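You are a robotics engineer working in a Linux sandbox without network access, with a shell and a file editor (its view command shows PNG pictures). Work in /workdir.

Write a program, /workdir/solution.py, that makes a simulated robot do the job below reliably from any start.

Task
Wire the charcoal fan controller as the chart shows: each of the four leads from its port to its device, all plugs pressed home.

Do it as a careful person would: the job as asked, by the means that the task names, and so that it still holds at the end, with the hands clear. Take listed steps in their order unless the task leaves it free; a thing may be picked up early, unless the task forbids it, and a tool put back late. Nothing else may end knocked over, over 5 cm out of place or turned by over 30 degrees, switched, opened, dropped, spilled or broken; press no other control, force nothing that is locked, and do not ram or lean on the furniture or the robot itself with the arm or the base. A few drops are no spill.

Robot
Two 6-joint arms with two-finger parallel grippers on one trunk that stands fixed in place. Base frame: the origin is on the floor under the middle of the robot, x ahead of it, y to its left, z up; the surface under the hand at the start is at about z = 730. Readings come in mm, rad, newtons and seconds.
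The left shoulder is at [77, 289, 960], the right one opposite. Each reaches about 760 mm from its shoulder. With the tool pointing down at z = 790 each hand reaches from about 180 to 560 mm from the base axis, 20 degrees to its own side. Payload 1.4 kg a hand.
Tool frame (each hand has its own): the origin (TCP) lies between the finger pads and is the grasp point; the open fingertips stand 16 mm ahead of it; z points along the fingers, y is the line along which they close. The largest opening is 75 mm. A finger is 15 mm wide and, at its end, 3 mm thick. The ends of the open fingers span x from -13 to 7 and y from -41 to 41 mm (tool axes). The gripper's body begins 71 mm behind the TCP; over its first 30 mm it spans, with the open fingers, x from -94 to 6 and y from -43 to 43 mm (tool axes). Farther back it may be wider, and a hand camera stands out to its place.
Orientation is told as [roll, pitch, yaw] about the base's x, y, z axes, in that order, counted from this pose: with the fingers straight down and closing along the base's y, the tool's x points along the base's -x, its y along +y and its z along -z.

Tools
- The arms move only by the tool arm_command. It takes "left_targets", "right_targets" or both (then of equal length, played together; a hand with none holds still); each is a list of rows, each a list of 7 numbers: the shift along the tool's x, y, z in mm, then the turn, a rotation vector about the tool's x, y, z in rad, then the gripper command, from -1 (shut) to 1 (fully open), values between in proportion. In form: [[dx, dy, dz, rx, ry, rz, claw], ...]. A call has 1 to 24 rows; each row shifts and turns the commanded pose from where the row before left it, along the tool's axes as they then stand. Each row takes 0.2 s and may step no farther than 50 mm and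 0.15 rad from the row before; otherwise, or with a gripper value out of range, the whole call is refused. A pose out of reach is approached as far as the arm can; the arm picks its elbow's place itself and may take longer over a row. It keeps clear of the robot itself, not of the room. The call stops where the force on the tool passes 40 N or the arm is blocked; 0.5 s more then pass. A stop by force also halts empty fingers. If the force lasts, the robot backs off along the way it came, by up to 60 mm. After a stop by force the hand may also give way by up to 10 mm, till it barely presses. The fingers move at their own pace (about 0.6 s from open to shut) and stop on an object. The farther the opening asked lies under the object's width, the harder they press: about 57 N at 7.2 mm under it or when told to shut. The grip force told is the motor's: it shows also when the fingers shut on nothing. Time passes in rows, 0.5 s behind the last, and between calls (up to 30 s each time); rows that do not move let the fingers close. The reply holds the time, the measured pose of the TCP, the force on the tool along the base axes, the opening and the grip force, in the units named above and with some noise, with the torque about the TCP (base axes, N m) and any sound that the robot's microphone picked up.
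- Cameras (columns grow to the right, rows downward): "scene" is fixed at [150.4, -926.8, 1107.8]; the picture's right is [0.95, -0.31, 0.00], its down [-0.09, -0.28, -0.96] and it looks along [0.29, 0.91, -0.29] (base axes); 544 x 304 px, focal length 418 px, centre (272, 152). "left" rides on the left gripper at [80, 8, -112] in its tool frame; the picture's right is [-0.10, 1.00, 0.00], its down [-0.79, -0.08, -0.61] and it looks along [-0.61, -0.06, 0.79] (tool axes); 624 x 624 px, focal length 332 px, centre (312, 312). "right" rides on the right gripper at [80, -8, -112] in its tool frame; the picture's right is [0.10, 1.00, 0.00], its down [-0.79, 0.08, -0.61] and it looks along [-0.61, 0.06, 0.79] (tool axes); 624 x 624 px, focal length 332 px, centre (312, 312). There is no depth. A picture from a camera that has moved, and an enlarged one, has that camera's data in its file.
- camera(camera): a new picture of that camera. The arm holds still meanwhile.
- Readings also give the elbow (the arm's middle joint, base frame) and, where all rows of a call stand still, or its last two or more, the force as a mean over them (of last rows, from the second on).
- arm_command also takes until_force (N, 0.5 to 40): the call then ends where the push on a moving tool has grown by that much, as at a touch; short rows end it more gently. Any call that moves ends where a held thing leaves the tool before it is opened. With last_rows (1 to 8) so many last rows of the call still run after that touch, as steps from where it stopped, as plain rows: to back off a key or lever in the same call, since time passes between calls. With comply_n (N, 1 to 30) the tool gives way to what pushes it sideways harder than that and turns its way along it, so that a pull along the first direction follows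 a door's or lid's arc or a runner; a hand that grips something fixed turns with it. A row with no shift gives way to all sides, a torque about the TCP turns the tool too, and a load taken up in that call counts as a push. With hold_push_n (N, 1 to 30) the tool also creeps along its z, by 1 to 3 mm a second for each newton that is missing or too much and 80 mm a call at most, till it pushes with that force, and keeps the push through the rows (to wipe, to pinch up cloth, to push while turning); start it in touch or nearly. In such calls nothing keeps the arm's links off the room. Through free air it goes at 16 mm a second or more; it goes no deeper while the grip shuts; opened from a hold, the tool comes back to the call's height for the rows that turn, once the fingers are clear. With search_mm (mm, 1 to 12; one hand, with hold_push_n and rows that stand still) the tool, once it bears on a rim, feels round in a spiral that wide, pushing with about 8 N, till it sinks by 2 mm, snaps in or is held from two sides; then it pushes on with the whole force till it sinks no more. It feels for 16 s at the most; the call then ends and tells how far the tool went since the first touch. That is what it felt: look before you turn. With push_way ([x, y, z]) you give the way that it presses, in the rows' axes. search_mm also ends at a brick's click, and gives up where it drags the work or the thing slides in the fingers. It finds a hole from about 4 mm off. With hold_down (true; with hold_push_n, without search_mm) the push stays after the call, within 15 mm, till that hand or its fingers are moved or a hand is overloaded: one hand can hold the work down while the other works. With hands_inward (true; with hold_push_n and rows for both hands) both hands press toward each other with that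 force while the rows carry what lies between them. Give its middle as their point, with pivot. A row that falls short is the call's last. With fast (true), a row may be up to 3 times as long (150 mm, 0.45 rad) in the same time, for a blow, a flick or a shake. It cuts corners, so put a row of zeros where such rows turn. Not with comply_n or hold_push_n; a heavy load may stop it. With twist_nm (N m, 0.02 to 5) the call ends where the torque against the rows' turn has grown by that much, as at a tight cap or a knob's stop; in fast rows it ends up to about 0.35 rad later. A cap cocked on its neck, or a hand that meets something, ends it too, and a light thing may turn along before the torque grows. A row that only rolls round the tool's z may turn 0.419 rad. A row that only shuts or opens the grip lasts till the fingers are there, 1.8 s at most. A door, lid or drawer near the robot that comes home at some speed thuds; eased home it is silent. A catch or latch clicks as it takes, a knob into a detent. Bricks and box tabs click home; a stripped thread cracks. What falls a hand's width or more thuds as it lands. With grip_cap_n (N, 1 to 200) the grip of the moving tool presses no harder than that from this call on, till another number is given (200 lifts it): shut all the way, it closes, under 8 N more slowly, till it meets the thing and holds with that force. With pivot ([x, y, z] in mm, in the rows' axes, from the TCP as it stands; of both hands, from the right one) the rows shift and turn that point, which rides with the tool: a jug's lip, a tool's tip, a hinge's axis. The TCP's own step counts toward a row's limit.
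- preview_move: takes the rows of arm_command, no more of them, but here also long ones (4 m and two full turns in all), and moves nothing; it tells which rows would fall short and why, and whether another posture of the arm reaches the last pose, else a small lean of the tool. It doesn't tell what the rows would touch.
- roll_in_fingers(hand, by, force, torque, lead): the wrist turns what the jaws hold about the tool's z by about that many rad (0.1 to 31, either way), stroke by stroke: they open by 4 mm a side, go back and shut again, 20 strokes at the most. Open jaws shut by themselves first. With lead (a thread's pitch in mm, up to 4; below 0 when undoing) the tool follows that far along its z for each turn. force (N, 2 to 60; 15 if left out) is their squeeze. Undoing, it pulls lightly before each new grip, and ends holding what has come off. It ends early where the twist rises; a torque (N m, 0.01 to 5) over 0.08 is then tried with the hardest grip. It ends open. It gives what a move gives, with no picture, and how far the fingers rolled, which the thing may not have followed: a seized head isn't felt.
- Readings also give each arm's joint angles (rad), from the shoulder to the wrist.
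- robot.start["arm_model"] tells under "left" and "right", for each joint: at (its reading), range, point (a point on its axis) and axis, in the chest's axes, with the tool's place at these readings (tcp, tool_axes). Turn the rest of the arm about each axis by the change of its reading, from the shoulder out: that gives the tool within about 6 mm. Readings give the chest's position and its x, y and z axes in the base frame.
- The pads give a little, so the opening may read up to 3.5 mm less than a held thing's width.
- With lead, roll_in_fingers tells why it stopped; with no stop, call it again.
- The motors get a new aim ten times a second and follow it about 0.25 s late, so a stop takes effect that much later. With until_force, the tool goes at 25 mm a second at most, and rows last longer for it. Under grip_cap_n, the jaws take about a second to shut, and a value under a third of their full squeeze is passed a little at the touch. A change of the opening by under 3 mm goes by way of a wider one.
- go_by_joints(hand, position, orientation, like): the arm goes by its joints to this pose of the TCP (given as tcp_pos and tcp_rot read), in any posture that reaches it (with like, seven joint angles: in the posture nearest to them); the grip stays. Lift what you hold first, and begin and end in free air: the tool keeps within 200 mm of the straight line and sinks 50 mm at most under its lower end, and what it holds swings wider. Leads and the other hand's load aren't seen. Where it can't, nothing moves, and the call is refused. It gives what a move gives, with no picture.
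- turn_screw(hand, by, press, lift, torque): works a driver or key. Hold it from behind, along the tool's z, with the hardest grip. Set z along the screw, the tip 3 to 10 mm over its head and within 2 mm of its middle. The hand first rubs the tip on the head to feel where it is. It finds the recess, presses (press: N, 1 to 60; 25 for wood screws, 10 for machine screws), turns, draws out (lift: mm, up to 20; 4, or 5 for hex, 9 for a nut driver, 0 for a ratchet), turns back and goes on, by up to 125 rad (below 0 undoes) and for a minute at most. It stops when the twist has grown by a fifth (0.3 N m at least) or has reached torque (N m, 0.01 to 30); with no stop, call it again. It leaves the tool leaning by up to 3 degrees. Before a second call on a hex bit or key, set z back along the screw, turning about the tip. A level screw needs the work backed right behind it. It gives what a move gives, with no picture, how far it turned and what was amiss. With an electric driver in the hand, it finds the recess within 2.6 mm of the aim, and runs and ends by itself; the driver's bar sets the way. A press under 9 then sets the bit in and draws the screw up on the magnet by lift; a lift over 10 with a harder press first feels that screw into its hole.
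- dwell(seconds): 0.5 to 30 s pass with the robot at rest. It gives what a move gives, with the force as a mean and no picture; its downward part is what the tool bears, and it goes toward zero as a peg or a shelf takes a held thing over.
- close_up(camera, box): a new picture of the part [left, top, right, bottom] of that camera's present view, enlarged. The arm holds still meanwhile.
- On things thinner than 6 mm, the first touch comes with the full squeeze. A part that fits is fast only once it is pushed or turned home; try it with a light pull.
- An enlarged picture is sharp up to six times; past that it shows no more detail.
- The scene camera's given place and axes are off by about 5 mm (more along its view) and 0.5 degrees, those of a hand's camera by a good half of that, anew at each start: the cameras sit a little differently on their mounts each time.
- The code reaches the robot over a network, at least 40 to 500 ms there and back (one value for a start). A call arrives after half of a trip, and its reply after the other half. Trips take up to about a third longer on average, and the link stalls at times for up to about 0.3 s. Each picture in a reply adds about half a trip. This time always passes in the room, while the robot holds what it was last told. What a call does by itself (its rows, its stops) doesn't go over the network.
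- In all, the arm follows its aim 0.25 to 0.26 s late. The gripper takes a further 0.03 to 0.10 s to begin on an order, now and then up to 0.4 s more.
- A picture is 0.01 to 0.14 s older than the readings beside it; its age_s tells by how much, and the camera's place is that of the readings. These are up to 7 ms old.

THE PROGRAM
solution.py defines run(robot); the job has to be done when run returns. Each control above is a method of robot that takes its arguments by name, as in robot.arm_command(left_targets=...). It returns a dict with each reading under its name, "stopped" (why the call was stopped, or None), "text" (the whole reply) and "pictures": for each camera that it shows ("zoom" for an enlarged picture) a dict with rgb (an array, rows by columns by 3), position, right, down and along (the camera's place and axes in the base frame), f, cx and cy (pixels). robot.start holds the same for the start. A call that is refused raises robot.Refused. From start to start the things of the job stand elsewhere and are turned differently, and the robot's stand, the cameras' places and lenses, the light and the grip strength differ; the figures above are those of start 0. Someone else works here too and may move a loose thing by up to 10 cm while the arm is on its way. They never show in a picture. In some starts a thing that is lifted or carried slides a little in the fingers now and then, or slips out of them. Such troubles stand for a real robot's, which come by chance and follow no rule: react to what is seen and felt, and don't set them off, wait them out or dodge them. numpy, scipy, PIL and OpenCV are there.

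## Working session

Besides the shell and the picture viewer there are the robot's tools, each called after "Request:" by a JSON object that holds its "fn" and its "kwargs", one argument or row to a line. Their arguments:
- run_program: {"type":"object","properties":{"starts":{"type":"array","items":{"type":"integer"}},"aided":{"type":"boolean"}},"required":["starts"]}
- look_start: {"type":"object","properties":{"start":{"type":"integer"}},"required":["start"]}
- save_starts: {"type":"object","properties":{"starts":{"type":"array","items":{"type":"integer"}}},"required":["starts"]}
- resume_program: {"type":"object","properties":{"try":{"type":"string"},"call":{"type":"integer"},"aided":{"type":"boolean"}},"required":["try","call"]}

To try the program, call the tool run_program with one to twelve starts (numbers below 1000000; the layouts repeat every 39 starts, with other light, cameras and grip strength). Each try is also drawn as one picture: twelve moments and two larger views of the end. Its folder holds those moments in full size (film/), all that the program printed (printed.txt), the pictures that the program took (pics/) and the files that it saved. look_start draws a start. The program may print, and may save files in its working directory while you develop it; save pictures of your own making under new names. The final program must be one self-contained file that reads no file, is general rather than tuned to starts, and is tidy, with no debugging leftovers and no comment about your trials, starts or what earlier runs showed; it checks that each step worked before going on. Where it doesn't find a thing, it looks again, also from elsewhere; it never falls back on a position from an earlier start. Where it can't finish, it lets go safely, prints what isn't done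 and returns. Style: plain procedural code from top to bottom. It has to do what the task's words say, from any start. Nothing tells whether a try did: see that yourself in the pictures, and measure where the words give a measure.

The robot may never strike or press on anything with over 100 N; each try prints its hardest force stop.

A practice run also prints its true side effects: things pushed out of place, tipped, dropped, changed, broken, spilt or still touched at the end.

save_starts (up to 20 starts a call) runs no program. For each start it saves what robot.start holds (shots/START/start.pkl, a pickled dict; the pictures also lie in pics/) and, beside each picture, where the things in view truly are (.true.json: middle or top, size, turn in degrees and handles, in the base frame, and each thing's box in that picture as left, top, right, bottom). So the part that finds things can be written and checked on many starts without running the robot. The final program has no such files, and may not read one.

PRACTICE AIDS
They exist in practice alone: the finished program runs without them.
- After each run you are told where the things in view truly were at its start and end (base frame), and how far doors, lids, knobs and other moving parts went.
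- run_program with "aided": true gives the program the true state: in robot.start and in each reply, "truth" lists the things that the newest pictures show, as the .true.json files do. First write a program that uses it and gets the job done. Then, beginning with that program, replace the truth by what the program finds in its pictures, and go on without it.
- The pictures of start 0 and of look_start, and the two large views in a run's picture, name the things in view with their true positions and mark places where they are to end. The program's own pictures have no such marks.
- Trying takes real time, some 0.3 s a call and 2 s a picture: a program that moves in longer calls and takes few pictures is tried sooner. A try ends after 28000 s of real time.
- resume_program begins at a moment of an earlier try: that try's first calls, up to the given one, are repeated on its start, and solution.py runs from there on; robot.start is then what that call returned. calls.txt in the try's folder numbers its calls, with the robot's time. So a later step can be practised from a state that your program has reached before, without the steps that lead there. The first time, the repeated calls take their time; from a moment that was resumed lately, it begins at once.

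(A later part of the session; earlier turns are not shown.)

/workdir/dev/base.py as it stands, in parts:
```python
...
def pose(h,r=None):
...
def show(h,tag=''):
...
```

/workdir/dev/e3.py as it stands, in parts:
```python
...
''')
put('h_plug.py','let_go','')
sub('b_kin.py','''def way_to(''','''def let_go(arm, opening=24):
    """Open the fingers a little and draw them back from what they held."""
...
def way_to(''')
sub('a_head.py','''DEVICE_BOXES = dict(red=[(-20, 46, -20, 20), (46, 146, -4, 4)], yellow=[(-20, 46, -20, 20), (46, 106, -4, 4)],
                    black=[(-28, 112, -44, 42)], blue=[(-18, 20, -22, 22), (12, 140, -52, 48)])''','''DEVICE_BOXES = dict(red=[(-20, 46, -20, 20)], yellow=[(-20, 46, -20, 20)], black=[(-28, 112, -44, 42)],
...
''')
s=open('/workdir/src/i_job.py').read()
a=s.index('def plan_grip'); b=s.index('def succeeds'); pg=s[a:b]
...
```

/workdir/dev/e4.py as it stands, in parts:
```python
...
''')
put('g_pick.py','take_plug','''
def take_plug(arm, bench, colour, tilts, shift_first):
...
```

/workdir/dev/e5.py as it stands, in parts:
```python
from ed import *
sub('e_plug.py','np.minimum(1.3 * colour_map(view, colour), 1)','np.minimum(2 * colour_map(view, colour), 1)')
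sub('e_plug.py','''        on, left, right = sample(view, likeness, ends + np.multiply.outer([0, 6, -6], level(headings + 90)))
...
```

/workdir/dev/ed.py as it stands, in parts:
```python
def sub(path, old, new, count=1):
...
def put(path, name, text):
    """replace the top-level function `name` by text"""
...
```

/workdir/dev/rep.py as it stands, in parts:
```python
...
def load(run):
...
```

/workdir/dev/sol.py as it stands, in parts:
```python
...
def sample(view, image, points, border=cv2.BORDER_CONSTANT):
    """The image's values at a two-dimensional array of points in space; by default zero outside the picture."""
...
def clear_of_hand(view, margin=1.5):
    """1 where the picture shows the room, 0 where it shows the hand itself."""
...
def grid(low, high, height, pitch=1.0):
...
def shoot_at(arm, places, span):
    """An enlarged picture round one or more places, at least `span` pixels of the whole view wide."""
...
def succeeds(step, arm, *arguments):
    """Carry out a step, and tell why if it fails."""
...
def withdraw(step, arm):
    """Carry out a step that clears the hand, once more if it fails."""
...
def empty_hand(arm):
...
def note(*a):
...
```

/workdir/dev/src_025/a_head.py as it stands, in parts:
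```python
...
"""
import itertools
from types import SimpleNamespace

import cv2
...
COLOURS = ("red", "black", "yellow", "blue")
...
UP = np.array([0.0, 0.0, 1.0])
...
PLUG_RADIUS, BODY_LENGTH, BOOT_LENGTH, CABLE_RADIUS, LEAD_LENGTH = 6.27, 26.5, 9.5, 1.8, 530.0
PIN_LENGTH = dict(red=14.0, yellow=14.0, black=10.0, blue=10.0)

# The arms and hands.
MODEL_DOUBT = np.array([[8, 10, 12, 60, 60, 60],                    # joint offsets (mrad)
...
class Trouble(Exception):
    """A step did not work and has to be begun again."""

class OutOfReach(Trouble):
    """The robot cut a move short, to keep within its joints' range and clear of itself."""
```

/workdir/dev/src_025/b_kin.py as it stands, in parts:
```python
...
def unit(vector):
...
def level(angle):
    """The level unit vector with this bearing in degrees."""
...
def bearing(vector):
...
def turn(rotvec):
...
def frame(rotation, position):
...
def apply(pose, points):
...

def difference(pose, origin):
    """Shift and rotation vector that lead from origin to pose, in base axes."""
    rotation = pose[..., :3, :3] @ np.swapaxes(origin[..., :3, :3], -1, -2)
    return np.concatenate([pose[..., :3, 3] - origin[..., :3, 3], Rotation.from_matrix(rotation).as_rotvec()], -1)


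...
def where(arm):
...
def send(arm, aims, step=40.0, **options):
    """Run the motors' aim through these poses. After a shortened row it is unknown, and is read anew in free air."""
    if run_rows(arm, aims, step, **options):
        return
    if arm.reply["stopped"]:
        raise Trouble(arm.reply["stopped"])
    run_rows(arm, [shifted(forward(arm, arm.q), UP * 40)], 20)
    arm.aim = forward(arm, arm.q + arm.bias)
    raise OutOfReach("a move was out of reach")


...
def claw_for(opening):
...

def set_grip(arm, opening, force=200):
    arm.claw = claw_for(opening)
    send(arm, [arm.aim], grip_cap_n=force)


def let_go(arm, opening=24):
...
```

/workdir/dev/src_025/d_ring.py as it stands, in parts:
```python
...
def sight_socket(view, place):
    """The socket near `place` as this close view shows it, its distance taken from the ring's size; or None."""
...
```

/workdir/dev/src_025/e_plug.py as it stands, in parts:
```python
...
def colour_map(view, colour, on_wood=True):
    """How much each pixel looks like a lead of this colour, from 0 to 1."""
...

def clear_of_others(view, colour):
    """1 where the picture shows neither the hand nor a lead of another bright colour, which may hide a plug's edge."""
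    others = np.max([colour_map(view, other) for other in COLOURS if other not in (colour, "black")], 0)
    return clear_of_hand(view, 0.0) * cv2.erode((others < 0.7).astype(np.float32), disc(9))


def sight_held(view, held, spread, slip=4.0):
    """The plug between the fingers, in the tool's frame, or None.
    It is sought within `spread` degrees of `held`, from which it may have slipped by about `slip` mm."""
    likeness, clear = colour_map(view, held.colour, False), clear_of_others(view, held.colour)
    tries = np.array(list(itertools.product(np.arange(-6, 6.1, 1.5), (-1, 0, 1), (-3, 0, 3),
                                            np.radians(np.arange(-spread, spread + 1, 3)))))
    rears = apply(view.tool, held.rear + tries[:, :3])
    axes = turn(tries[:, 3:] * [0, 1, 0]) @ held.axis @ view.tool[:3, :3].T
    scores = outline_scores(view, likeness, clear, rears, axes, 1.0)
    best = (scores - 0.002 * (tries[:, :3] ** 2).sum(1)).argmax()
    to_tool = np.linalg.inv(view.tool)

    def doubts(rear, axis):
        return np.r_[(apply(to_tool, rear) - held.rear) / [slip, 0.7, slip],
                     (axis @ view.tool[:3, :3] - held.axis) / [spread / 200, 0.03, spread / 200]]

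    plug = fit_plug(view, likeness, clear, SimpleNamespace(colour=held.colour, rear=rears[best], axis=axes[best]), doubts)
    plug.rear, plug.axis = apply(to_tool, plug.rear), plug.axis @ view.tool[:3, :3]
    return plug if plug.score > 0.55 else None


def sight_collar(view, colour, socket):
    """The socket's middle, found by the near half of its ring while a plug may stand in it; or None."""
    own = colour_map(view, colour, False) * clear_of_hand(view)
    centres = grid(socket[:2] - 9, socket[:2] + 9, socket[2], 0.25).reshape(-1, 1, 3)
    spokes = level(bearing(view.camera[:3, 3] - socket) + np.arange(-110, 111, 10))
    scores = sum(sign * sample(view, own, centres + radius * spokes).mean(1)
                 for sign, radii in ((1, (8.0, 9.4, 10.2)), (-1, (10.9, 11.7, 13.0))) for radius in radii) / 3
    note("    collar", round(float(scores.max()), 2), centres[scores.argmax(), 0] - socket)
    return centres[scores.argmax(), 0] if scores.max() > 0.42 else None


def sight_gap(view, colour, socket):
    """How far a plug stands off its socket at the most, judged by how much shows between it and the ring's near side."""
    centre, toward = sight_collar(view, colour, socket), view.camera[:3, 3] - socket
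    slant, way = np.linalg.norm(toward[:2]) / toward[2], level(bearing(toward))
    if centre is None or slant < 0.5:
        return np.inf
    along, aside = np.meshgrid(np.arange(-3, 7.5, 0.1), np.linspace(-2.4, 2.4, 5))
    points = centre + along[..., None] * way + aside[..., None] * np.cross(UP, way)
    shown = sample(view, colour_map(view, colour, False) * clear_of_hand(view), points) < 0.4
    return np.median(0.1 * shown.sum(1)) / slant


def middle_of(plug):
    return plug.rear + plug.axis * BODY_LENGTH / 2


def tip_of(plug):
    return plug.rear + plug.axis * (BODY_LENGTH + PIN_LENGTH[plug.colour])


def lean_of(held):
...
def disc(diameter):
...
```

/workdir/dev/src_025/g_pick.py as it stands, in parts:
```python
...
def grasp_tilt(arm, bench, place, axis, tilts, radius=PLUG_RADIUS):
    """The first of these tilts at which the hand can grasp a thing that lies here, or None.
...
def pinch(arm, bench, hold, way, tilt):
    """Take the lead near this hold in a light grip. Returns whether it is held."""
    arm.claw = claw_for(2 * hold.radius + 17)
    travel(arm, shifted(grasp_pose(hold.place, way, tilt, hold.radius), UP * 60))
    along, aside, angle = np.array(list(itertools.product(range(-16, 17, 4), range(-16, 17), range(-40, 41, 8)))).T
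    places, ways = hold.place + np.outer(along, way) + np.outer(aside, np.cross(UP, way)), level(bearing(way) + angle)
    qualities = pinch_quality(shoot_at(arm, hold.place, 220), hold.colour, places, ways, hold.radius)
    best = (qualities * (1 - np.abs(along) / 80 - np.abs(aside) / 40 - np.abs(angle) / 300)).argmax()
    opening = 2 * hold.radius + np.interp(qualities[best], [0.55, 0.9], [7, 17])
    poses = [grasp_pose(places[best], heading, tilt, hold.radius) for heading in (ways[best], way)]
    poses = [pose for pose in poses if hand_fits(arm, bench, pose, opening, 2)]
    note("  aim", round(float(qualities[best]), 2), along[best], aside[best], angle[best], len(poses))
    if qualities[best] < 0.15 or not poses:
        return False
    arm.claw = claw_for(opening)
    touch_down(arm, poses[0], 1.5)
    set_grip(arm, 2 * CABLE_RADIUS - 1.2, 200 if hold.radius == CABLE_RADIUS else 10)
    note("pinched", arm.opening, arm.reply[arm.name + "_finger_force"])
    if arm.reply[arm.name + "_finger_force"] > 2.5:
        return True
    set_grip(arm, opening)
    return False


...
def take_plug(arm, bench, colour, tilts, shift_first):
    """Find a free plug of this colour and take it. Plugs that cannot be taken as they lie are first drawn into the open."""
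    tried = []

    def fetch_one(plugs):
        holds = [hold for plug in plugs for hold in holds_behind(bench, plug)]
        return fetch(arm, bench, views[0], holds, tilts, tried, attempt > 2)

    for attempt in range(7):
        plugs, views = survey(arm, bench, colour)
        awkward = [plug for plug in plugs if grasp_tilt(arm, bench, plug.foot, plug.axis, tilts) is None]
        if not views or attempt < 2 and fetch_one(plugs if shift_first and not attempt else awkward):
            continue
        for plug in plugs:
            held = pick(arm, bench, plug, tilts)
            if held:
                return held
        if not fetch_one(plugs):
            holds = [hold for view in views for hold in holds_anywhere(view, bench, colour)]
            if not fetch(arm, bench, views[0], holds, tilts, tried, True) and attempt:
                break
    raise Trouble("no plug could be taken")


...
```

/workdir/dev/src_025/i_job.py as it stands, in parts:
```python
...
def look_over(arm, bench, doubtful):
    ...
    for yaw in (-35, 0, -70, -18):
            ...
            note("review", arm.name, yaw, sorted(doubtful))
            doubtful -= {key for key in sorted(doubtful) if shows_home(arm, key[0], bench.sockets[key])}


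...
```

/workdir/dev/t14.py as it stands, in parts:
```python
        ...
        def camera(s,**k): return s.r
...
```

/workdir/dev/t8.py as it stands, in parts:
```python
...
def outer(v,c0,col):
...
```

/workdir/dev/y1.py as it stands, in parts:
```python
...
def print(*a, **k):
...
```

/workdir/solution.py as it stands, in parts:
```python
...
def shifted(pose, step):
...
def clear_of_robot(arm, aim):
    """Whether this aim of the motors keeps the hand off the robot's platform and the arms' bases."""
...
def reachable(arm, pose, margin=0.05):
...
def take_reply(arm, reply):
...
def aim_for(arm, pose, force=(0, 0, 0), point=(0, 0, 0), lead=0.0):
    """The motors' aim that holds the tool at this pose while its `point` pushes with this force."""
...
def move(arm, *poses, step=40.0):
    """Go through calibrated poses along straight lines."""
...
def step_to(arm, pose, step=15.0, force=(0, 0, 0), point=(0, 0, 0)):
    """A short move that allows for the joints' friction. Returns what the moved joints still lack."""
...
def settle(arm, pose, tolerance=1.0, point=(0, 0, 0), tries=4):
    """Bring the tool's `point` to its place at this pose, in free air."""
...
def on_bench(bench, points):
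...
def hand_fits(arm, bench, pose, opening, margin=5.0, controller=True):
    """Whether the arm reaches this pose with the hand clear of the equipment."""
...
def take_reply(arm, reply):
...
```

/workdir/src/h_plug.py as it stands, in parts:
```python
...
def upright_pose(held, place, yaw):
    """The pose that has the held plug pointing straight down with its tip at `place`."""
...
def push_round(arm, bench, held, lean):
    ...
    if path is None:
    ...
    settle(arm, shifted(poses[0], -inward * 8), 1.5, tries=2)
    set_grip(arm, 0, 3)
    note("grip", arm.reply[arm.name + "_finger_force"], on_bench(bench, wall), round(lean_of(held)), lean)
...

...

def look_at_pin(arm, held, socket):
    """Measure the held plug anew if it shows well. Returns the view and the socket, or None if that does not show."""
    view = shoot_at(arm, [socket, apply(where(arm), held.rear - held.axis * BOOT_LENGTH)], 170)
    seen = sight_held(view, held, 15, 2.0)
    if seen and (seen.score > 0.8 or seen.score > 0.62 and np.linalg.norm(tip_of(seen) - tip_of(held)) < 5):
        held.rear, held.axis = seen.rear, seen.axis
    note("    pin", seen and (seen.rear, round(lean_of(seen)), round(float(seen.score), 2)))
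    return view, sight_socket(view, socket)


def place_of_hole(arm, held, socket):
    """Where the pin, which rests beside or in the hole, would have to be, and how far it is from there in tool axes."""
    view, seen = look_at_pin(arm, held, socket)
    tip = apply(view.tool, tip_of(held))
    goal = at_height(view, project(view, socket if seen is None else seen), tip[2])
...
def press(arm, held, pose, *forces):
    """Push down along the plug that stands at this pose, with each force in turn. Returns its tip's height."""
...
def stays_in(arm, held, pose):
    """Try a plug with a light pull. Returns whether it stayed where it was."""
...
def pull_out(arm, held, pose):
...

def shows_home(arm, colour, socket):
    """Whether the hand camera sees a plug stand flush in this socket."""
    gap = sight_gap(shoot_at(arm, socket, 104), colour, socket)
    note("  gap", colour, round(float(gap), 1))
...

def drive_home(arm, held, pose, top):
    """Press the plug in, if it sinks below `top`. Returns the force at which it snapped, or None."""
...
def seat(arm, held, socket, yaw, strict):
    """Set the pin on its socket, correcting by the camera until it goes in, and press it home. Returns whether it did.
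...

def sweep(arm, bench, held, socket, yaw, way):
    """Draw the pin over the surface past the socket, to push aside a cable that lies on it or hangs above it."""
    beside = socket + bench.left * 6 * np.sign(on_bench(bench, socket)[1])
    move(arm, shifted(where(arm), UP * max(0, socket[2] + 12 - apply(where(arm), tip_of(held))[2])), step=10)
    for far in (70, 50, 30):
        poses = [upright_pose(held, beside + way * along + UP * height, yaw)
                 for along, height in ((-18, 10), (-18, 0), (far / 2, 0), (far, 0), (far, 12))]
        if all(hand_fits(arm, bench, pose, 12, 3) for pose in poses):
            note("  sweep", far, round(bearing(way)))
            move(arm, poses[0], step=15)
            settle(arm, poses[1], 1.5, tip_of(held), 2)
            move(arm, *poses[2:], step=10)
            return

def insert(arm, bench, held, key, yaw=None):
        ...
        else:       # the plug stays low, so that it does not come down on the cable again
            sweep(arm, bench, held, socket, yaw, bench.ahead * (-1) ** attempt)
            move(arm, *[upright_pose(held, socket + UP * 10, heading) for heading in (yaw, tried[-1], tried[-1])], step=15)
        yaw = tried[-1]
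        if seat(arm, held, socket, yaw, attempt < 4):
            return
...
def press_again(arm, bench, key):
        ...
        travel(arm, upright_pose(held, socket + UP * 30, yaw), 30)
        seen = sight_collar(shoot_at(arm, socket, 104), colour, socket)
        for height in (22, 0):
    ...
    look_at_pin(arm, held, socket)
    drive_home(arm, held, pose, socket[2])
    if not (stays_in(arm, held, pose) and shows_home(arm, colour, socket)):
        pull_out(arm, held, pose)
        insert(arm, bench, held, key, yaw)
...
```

View /workdir/view/t.png

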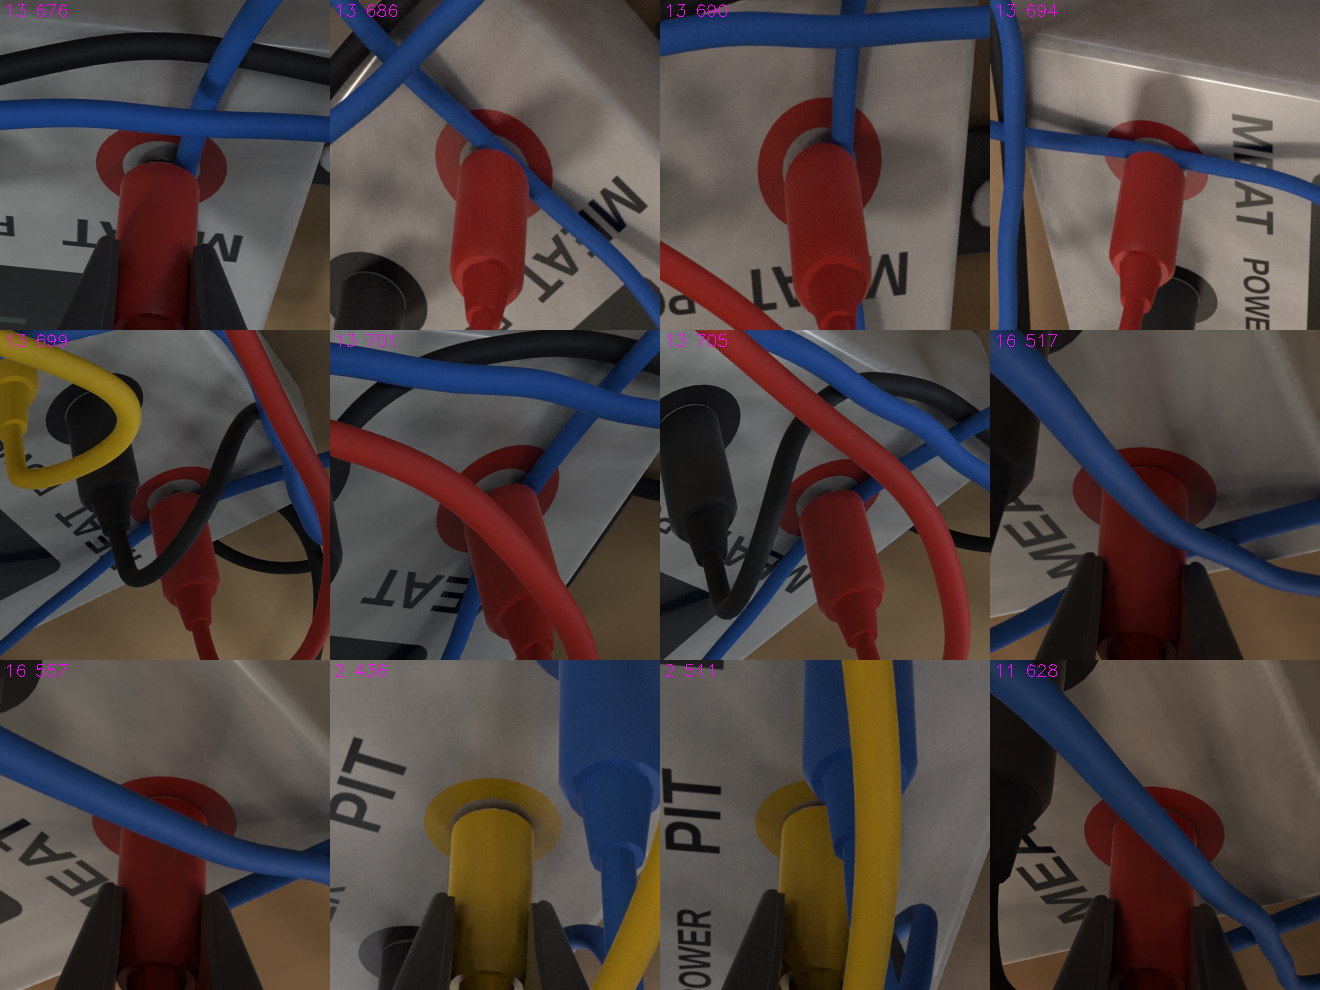

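```bash
cd /workdir/dev; cat > e.py <<'E'
from ed import *
sub('a_head.py','''class OutOfReach(Trouble):
    """The robot cut a move short, to keep within its joints' range and clear of itself."""
''','''class Stopped(Trouble):
    """The robot stopped a move, at a force or because a held thing left the fingers."""


class OutOfReach(Trouble):
    """The robot cut a move short, to keep within its joints' range and clear of itself."""
''')
sub('a_head.py','import itertools\n','import itertools\nfrom contextlib import suppress\n')
sub('b_kin.py','raise Trouble(arm.reply["stopped"])','raise Stopped(arm.reply["stopped"])')
put('b_kin.py','set_grip','''def set_grip(arm, opening, force=200):
    arm.claw = claw_for(opening)
    with suppress(Stopped):     # a thin thing that the pads rebound from is taken for lost
        send(arm, [arm.aim], grip_cap_n=force)
''')
sub('b_kin.py','''def difference(pose, origin):''','''def turned(pose, rotvec, centre):
    return frame(turn(rotvec) @ pose[:3, :3], centre + turn(rotvec) @ (pose[:3, 3] - centre))


def difference(pose, origin):''')
put('e_plug.py','clear_of_others','''def other_leads(view, *colours):
    """How much each pixel looks like a lead of none of these colours."""
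    return np.max([colour_map(view, other, False) for other in COLOURS if other not in colours], 0)
''')
sub('e_plug.py','''    likeness, clear = colour_map(view, held.colour, False), clear_of_others(view, held.colour)
''','''    likeness = colour_map(view, held.colour, False)
    clear = clear_of_hand(view, 0.0) * cv2.erode(np.float32(other_leads(view, held.colour, "black") < 0.7), disc(9))
''')
put('e_plug.py','sight_collar','''def sight_collar(view, colour, socket):
    """The socket's middle, found by the near half of its ring while a plug may stand in it; or None."""
    own = colour_map(view, colour, False) * clear_of_hand(view)
    centres = grid(socket[:2] - 8, socket[:2] + 8, socket[2], 0.25).reshape(-1, 1, 3)
    spokes = level(bearing(view.camera[:3, 3] - socket) + np.arange(-110, 111, 10))
    scores = sum(sign * sample(view, own, centres + radius * spokes).mean(1)
                 for sign, radii in ((1, (8.0, 9.4, 10.2)), (-1, (10.9, 11.7, 13.0))) for radius in radii) / 3
    scores -= 0.003 * ((centres[:, 0] - socket) ** 2).sum(1)
    note("    collar", round(float(scores.max()), 2), centres[scores.argmax(), 0] - socket)
    return centres[scores.argmax(), 0] if scores.max() > 0.4 else None
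''')
put('e_plug.py','sight_gap','''def sight_gap(view, colour, socket):
    """How far a plug stands off its socket, at the least and at the most, judged by what shows between it and the ring."""
    centre, toward = sight_collar(view, colour, socket), view.camera[:3, 3] - socket
    slant, way = np.linalg.norm(toward[:2]) / toward[2], level(bearing(toward))
    if centre is None or slant < 0.5:
        return 0.0, np.inf
    along, aside = np.meshgrid(np.arange(1, 7.5, 0.1), np.linspace(-2.4, 2.4, 5))
    points = centre + along[..., None] * way + aside[..., None] * np.cross(UP, way)
    own, other, clear = (sample(view, image, points)
                         for image in (colour_map(view, colour, False), other_leads(view, colour), clear_of_hand(view)))
    bare, not_plug = (np.maximum(own, other) < 0.4) & (clear > 0.5), own * clear < 0.4
    return tuple(np.median(0.1 * shown.sum(1)) / slant for shown in (bare, not_plug))


def cable_shows(view, colour, socket):
    """Whether another lead shows on the ring of this socket."""
    ring = socket + np.multiply.outer([5, 7.5, 10], level(np.arange(0, 360, 10)))
    return (sample(view, other_leads(view, colour) * clear_of_hand(view), ring) > 0.7).mean() > 0.03
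''')
put('h_plug.py','look_at_pin','''def look_at_pin(arm, held, socket):
    """Measure the held plug anew if it shows well. Returns the view and the socket, or None if that does not show."""
    if arm.opening < 9:
        raise Trouble("the plug has slipped from the fingers")
    view = shoot_at(arm, [socket, apply(where(arm), held.rear - held.axis * BOOT_LENGTH)], 170)
    seen = sight_held(view, held, 15, 2.0)
    if seen and (seen.score > 0.8 or seen.score > 0.62 and np.linalg.norm(tip_of(seen) - tip_of(held)) < 5):
        sight = unit(tip_of(seen) - arm.mount[:3, 3])      # one picture tells the tip's direction well, but not its distance
        held.axis = unit(held.axis + seen.axis)
        tip = tip_of(seen) + sight * (sight @ (tip_of(held) - tip_of(seen))) / 2
        held.rear = held.rear + tip - tip_of(held)
    note("    pin", seen and (seen.rear, round(lean_of(seen)), round(float(seen.score), 2)), round(lean_of(held)))
    return view, sight_socket(view, socket)
''')
E
python - <<'E'
import re
s=open('e.py').read()
s=s.replace('''        held.axis = unit(held.axis + seen.axis)
        tip = tip_of(seen) + sight * (sight @ (tip_of(held) - tip_of(seen))) / 2
''','''        tip = tip_of(seen) + sight * (sight @ (tip_of(held) - tip_of(seen))) / 2
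        held.axis = unit(held.axis + seen.axis)
''')
open('e.py','w').write(s)
E
python e.py; cat ed.py; grep -n "def sight_socket" -A22 ../src/d_ring.py
```

```text
def sub(path, old, new, count=1):
    path='/workdir/src/'+path; s=open(path).read(); assert old in s, (path, old); open(path,'w').write(s.replace(old,new,count))
def put(path, name, text):
    """replace the top-level function `name` by text"""
    import re
    path='/workdir/src/'+path; s=open(path).read(); a=s.index('def %s('%name); assert a==0 or s[a-1]=='\n'
    m=re.search(r'\n\n\n(def |# ---|class )',s[a:]); b=a+m.start()+1 if m else len(s)
    text=text.strip('\n')
    s=s[:a]+text+'\n'+s[b:] if text else s[:a]+s[b+2:]
    open(path,'w').write(s)
71:def sight_socket(view, place):
72-    """The socket near `place` as this close view shows it, its distance taken from the ring's size; or None."""
73-    starts = [place + [x, y, 0] for x in (0, -3, 3) for y in (0, -3, 3)]
74-    ring = max((trace_ring(view, start, 20.0) for start in starts), key=lambda ring: ring.share)
75-    eye = view.camera[:3, 3]
76-    centre = eye + (ring.centre - eye) / ring.scale
77-    return centre if ring.share > 0.55 and np.linalg.norm(centre - place) < 9 else None
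78-
79-
80-def group_rings(views):
81-    """Rough places of the sockets by (colour, end): the ports are the four in a row, the devices the others."""
82-    seen = [[(colour, at_height(view, pixel, SOCKET_Z)) for colour, pixel in view.rings] for view in views]
83-    rows = []
84-    for rings in seen:
85-        for row in itertools.product(*[[place for c, place in rings if c == colour] for colour in COLOURS]):
86-            spread = np.linalg.svd(row - np.mean(row, 0))[1]
87-            if spread[0] < 110 and spread[1] < 5:
88-                rows.append(row)
89-    if not rows:
90-        return {}
91-    sockets = {(colour, "port"): place for colour, place in zip(COLOURS, np.median(rows, 0))}
92-    for colour in COLOURS:
93-        places = np.array([place for rings in seen for c, place in rings
```

```bash
cd /workdir/dev; cat > e.py <<'E'
from ed import *
put('h_plug.py','press','''def press(arm, held, pose, force):
    """Push down along the plug that stands at this pose, or pull if the force is negative. Returns its tip's height."""
    tip = tip_of(held)
    sunk = apply(pose, tip)[2] - apply(where(arm), tip)[2]
    with suppress(Stopped):
        send(arm, [aim_for(arm, shifted(pose, -UP * sunk), -UP * force, tip)], 8)
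    return apply(where(arm), tip)[2]
''')
put('h_plug.py','shows_home','''def look_at_gap(arm, colour, socket):
    gaps = sight_gap(shoot_at(arm, socket, 104), colour, socket)
    note("  gap", colour, *np.round(gaps, 1))
    return gaps
''')
put('h_plug.py','drive_home','''def drive_home(arm, held, pose, top=np.inf):
    """Press the plug in, if it sinks below `top`, rocking it if it binds. Returns the pose at which it snapped, or None."""
    arm.heard, tip = "", apply(pose, tip_of(held))
    for force, pitch, roll in ((12, 0, 0), (16, 0, 0), (19, 0, 0), (19, 6, 0), (19, -6, 0), (19, 0, 4), (19, 0, -4),
                               (22, 0, 0), (22, 9, 0), (22, -9, 0), (26, 0, 0)):
        rocked = turned(pose, np.radians(pitch * pose[:3, 1] + roll * np.cross(pose[:3, 1], UP)), tip)
        if reachable(arm, rocked) and clear_of_robot(arm, aim_for(arm, shifted(rocked, -UP * 6), -UP * force, tip_of(held))):
            if press(arm, held, rocked, force) > top - 3 or "snap" in arm.heard:
                break
    note("home", 0, force, arm.heard or False, round(tip[2] - apply(where(arm), tip_of(held))[2], 1), pitch, roll)
    return rocked if "snap" in arm.heard else None
''')
put('h_plug.py','seat','''def seat(arm, held, socket, yaw):
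    """Set the pin on its socket, correcting by the camera until it goes in, and press it home. Returns whether it did.
    A plug that binds, or that is seen to stand off on a cable, is pulled out again."""
    _, first = look_at_pin(arm, held, socket)
    settle(arm, upright_pose(held, (socket if first is None else first) + UP * 7, yaw), 1.0, tip_of(held), 2)
    _, second = look_at_pin(arm, held, socket)
    note("hover", round(yaw), *[None if seen is None else seen - socket for seen in (first, second)])
    if first is None and second is None:
        return False
    socket = first if second is None else second
    goal = socket + UP
    for _ in range(5):
        settle(arm, upright_pose(held, goal + UP * 3.5, yaw), 0.6, tip_of(held))
        step_to(arm, upright_pose(held, goal - UP * 2, yaw), 4)
        pose, top = where(arm), goal[2]
        press(arm, held, pose, 4)
        note("peck", (apply(pose, tip_of(held)) - goal) @ np.array([level(yaw), level(yaw + 90), UP]).T)
        goal, ahead, aside = place_of_hole(arm, held, socket)
        if -8 < ahead < 2.8 and abs(aside) < 2.8:       # a pin that has entered seems to lie short of the hole
            home = drive_home(arm, held, pose, top if ahead > -2.5 else np.inf)
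            if home is not None and stays_in(arm, held, home) and look_at_gap(arm, held.colour, socket)[0] < 2.4:
                return True
            if home is not None or press(arm, held, pose, 3) < top - PIN_LENGTH[held.colour] / 2:
                pull_out(arm, held, pose)
                return False
            goal, _, _ = place_of_hole(arm, held, socket)
        if goal[2] < top - 3:
            press(arm, held, pose, -8)
    return False
''')
put('h_plug.py','sweep','''def sweep(arm, bench, held, socket, yaw, way):
    """Draw the pin over the surface past the socket, to push aside a cable that lies on it or hangs above it."""
    beside = socket + bench.left * 6 * np.sign(on_bench(bench, socket)[1])
    for far in (70, 50, 30):
        poses = [upright_pose(held, beside + way * along + UP * height, yaw)
                 for along, height in ((-18, 10), (-18, 0), (far / 2, 0), (far, 0), (far, 12))]
        if all(hand_fits(arm, bench, pose, 12, 3) for pose in poses):
            note("  sweep", far, round(bearing(way)))
            move(arm, poses[0], step=15)
            settle(arm, poses[1], 1.5, tip_of(held), 2)
            move(arm, *poses[2:], step=10)
            return
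''')
sub('h_plug.py','''            sweep(arm, bench, held, socket, yaw, bench.ahead * (-1) ** attempt)
''','''            move(arm, shifted(where(arm), UP * max(0, socket[2] + 12 - apply(where(arm), tip_of(held))[2])), step=10)
            if cable_shows(shoot_at(arm, socket, 104), key[0], socket):
                sweep(arm, bench, held, socket, yaw, bench.ahead * (-1) ** attempt)
''')
sub('h_plug.py','seat(arm, held, socket, yaw, attempt < 4)','seat(arm, held, socket, yaw)')
sub('h_plug.py','''    drive_home(arm, held, pose, socket[2])
    if not (stays_in(arm, held, pose) and shows_home(arm, colour, socket)):
''','''    press(arm, held, pose, 19)
    if not (stays_in(arm, held, pose) and look_at_gap(arm, colour, socket)[1] < FLUSH):
''')
sub('i_job.py','if shows_home(arm, key[0], bench.sockets[key])}','if look_at_gap(arm, key[0], bench.sockets[key])[1] < FLUSH}')
sub('a_head.py','''PIN_LENGTH = dict(red=14.0, yellow=14.0, black=10.0, blue=10.0)
''','''PIN_LENGTH = dict(red=14.0, yellow=14.0, black=10.0, blue=10.0)
FLUSH = 1.5                 # the widest gap that shows under a plug that is home
''')
sub('g_pick.py','''    set_grip(arm, 2 * CABLE_RADIUS - 1.2, 200 if hold.radius == CABLE_RADIUS else 10)
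''','''    set_grip(arm, 2 * CABLE_RADIUS - 1.2, 200 if hold.radius == CABLE_RADIUS else 10)
    take_reply(arm, arm.robot.dwell(seconds=0.8))
''')
sub('g_pick.py','''    tried = []

    def fetch_one(plugs):''','''    tried, later = [], SimpleNamespace(**{**vars(bench), "seated": bench.seated | {(colour, "device")}})

    def fetch_one(plugs):''')
sub('g_pick.py','awkward = [plug for plug in plugs if grasp_tilt(arm, bench, plug.foot','awkward = [plug for plug in plugs if grasp_tilt(arm, later, plug.foot')
sub('g_pick.py','''Plugs that cannot be taken as they lie are first drawn into the open."""''','''
    Plugs that cannot be taken as they lie, now or once the other end is seated, are first drawn into the open."""''')
sub('g_pick.py','''take it. \n''','''take it.\n''')
E
python e.py; cd ..; ./build.sh y1; cd dev; cat t14.py; grep -n "class Logged" -A16 ../solution.py
```

```text
# cache calibrated survey views with truth
from rep import *
import sol,sys
def cache(run):
    R=Replay(run); arms=[make_arm(R,n) for n in ('left','right')]
    views=[]; 
    allp=[(i,n,k,r) for i,(n,k,r) in enumerate(R.L) if n in('camera','close_up')]
    ncal=int(open(f'/workdir/runs/{run}/notes.txt').readline().split()[0])
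    op={'left':75,'right':75}; out=[]
    class One:
        def camera(s,**k): return s.r
        def close_up(s,**k): return s.r
    one=One()
    for a in arms: a.robot=one
    for i,(n,k,r) in enumerate(R.L):
        if 'left_opening' in r:
            for a in arms: a.opening=r[a.name+'_opening']
        if n in('camera','close_up'):
            arm=arms[k['camera']=='right']; one.r=r
            v=shoot(arm,k.get('box')); v.i=i; v.truth=r.get('truth',[]); v.kind=n
            if i<=ncal: v.rings=find_rings(v); views.append(v)
            else: v.rgb=v.rgb.astype(np.uint8); out.append(v)
        if i==ncal:
            s=group_rings(views); s=adjust(arms,views,adjust(arms,views,s,50),4); bench=make_bench(s)
    for a in arms: a.robot=None; a.reply=None
    for v in views: v.rgb=v.rgb.astype(np.uint8)
    pickle.dump((arms,bench,views,out),open(f'/workdir/runs/{run}/views.pkl','wb'))
    print(run,bench.pose[:3,3],len(out))
if __name__=='__main__':
    for run in sys.argv[1:]: cache(run)
1577:class Logged:
1578-    def __init__(s, r):
1579-        s.r = r; s.start = r.start; s.Refused = r.Refused; s.log = [('start', {}, r.start)]; s.truth = r.start.get('truth', []); s.f = open('calls.pkl', 'wb'); pickle.dump(s.log[0], s.f); s.n = 0
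1580-    def __getattr__(s, name):
1581-        def f(**kw):
1582-            r = getattr(s.r, name)(**kw); s.n += 1
1583-            if r.get('truth'): s.truth = r['truth']
1584-            keep = r if name in ('camera', 'close_up') else {k: v for k, v in r.items() if k != 'pictures'}
1585-            pickle.dump((name, kw, keep), s.f); s.f.flush()
1586-            return r
1587-        return f
1588-def tplugs(robot, colour):
1589-    return [(np.array(t['centre']), t['yaw'] + 90, t['tilt']) for t in robot.truth if t['name'] == colour + ' plug']
1590-_run = run; _R = [None]; _F = open('notes.txt', 'w')
1591-def note(*a):
1592-    print(_R[0].n, *a, file=_F); _F.flush()
1593-_mb = make_bench
```

```bash
cd /workdir/dev; rm -rf ../runs/00[0-9]_* ../runs/01[0-9]_* 2>/dev/null; time python t14.py 025_start{13,16,2,11,1,4,14,15} >/dev/null; cat > t42.py <<'E'
from rep import *
import sol,re,glob,sys
log=[]; sol.note=lambda *a: log.append(a)
for run in sys.argv[1:]:
    run='/workdir/runs/'+run
    arms,bench,cal,views=pickle.load(open(run+'/views.pkl','rb')); V={v.i:v for v in views}; out=[]; rev=False
    for l in open(run+'/notes.txt'):
        if ' == ' in l: key=tuple(re.findall(r"'(\w+)'",l)[:2]); rev=False
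        if ' review ' in l: rev=True; keys=[tuple(k) for k in re.findall(r"\('(\w+)', '(\w+)'\)",l)]
        if ' gap ' in l:
            if rev: key=keys.pop(0)
            v=V[int(l.split()[0])]; v.rgb=v.rgb.astype(np.float32); s=bench.sockets[key]
            g=sight_gap(v,key[0],s)
            if g[1]>1.3: out.append('%d%s%s%s:%.1f/%.1f'%(v.i,'R' if rev else '',key[0][:3],key[1][0],*g))
    print(run[-2:],*out)
E
python t42.py 025_start{13,16,2,11,1,4,14,15}
```

```text
13 676redp:0.8/4.1 686Rredp:0.2/4.4 687Ryeld:0.0/inf 688Ryelp:0.3/3.2 690Rredp:0.3/4.0 694Rredp:0.4/4.1 696Rredp:0.0/5.9 699Rredp:0.6/4.1 701Rredp:0.4/4.0 703Rredp:0.0/inf 705Rredp:0.0/inf
16 412yelp:0.0/inf 517redp:0.0/1.4 557redp:0.0/2.7 568Ryeld:0.0/inf 569Ryelp:0.0/6.4 572Ryelp:0.4/7.6 574Ryelp:0.0/inf
t2 436yelp:1.3/2.2 511yelp:0.0/5.5 627redp:0.0/inf 633Rblap:0.0/6.2 637Rredp:0.0/3.8 639Ryelp:0.3/5.8 642Rredp:0.3/7.1
11 628redp:0.0/5.6 640Ryelp:0.0/inf
t1 460redp:0.0/inf 470Rredp:0.0/9.3 471Ryeld:0.0/inf 480Rredp:0.0/10.6 483Rredp:0.2/2.0
t4 393yelp:0.6/1.3 500Ryeld:0.0/inf 504Ryelp:0.7/4.6 506Ryelp:0.0/inf
14 336yelp:1.0/1.3 468redp:0.0/inf 880blap:0.0/inf 886Rblap:0.0/2.4
15 773yelp:0.0/inf 900redp:0.0/inf
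real	1m54.261s
user	2m9.803s
sys	0m6.014s
```

```bash
cd /workdir/dev; cat > e.py <<'E'
from ed import *
sub('e_plug.py','(np.maximum(own, other) < 0.4) & (clear > 0.5)','(own < 0.4) & (other < 0.9) & (clear > 0.5)')
sub('e_plug.py','ring) > 0.7).mean() > 0.03','ring) > 0.9).mean() > 0.03')
E
python e.py; cd ..; ./build.sh y1; cd dev; python t42.py 025_start{13,16,2,11,1,4,14,15}
```

```text
13 676redp:2.5/4.1 686Rredp:1.4/4.4 687Ryeld:0.0/inf 688Ryelp:0.5/3.2 690Rredp:2.6/4.0 694Rredp:2.1/4.1 696Rredp:0.5/5.9 699Rredp:1.7/4.1 701Rredp:3.6/4.0 703Rredp:0.0/inf 705Rredp:0.0/inf
16 412yelp:0.0/inf 517redp:0.2/1.4 557redp:0.2/2.7 568Ryeld:0.0/inf 569Ryelp:0.0/6.4 572Ryelp:0.6/7.6 574Ryelp:0.0/inf
t2 436yelp:2.2/2.2 511yelp:0.0/5.5 627redp:0.0/inf 633Rblap:0.0/6.2 637Rredp:0.6/3.8 639Ryelp:0.3/5.8 642Rredp:0.5/7.1
11 628redp:0.0/5.6 640Ryelp:0.0/inf
t1 460redp:0.0/inf 470Rredp:0.4/9.3 471Ryeld:0.0/inf 480Rredp:1.8/10.6 483Rredp:0.2/2.0
t4 393yelp:1.3/1.3 500Ryeld:0.0/inf 504Ryelp:1.0/4.6 506Ryelp:0.0/inf
14 336yelp:1.3/1.3 468redp:0.0/inf 880blap:0.0/inf 886Rblap:2.4/2.4
15 773yelp:0.0/inf 900redp:0.0/inf
```

```bash
cd /workdir/dev; cat > e.py <<'E'
from ed import *
sub('h_plug.py','''            if home is not None and stays_in(arm, held, home) and look_at_gap(arm, held.colour, socket)[0] < 2.4:
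                return True
''','''            if home is not None and stays_in(arm, held, home):
                least, most = look_at_gap(arm, held.colour, socket)
                if least < FLUSH or most < 2 * CABLE_RADIUS - 0.6:
                    return True
''')
E
python e.py; cp y1.py y2.py; cat >> y2.py <<'E'
_review = review; _done = []
def review(arms, bench):
    ok = _review(arms, bench)
    if ok and len(bench.seated) == 8 and not _done and max(a.reply['time'] for a in arms) < 1000:
        _done.append(1); note('FORCED')
        rng = np.random.default_rng(int(arms[0].reply['time'] * 10))
        for end in ('port', 'device'):
            key = (COLOURS[rng.integers(4)], end); arm = [a for a in arms if key[0] in a.colours][0]
            note('==', key, 'forced')
            succeeds(press_again, arm, bench, key); empty_hand(arm); withdraw(park, arm)
        ok = _review(arms, bench)
    return ok
E
sed -i 's/> 1300/> 1500/' y1.py y2.py; cd ..; ./build.sh y2; cd dev; python lint.py; rm -rf src_026; cp -r ../src src_026
```

```text
unused set()
long lines 10
```

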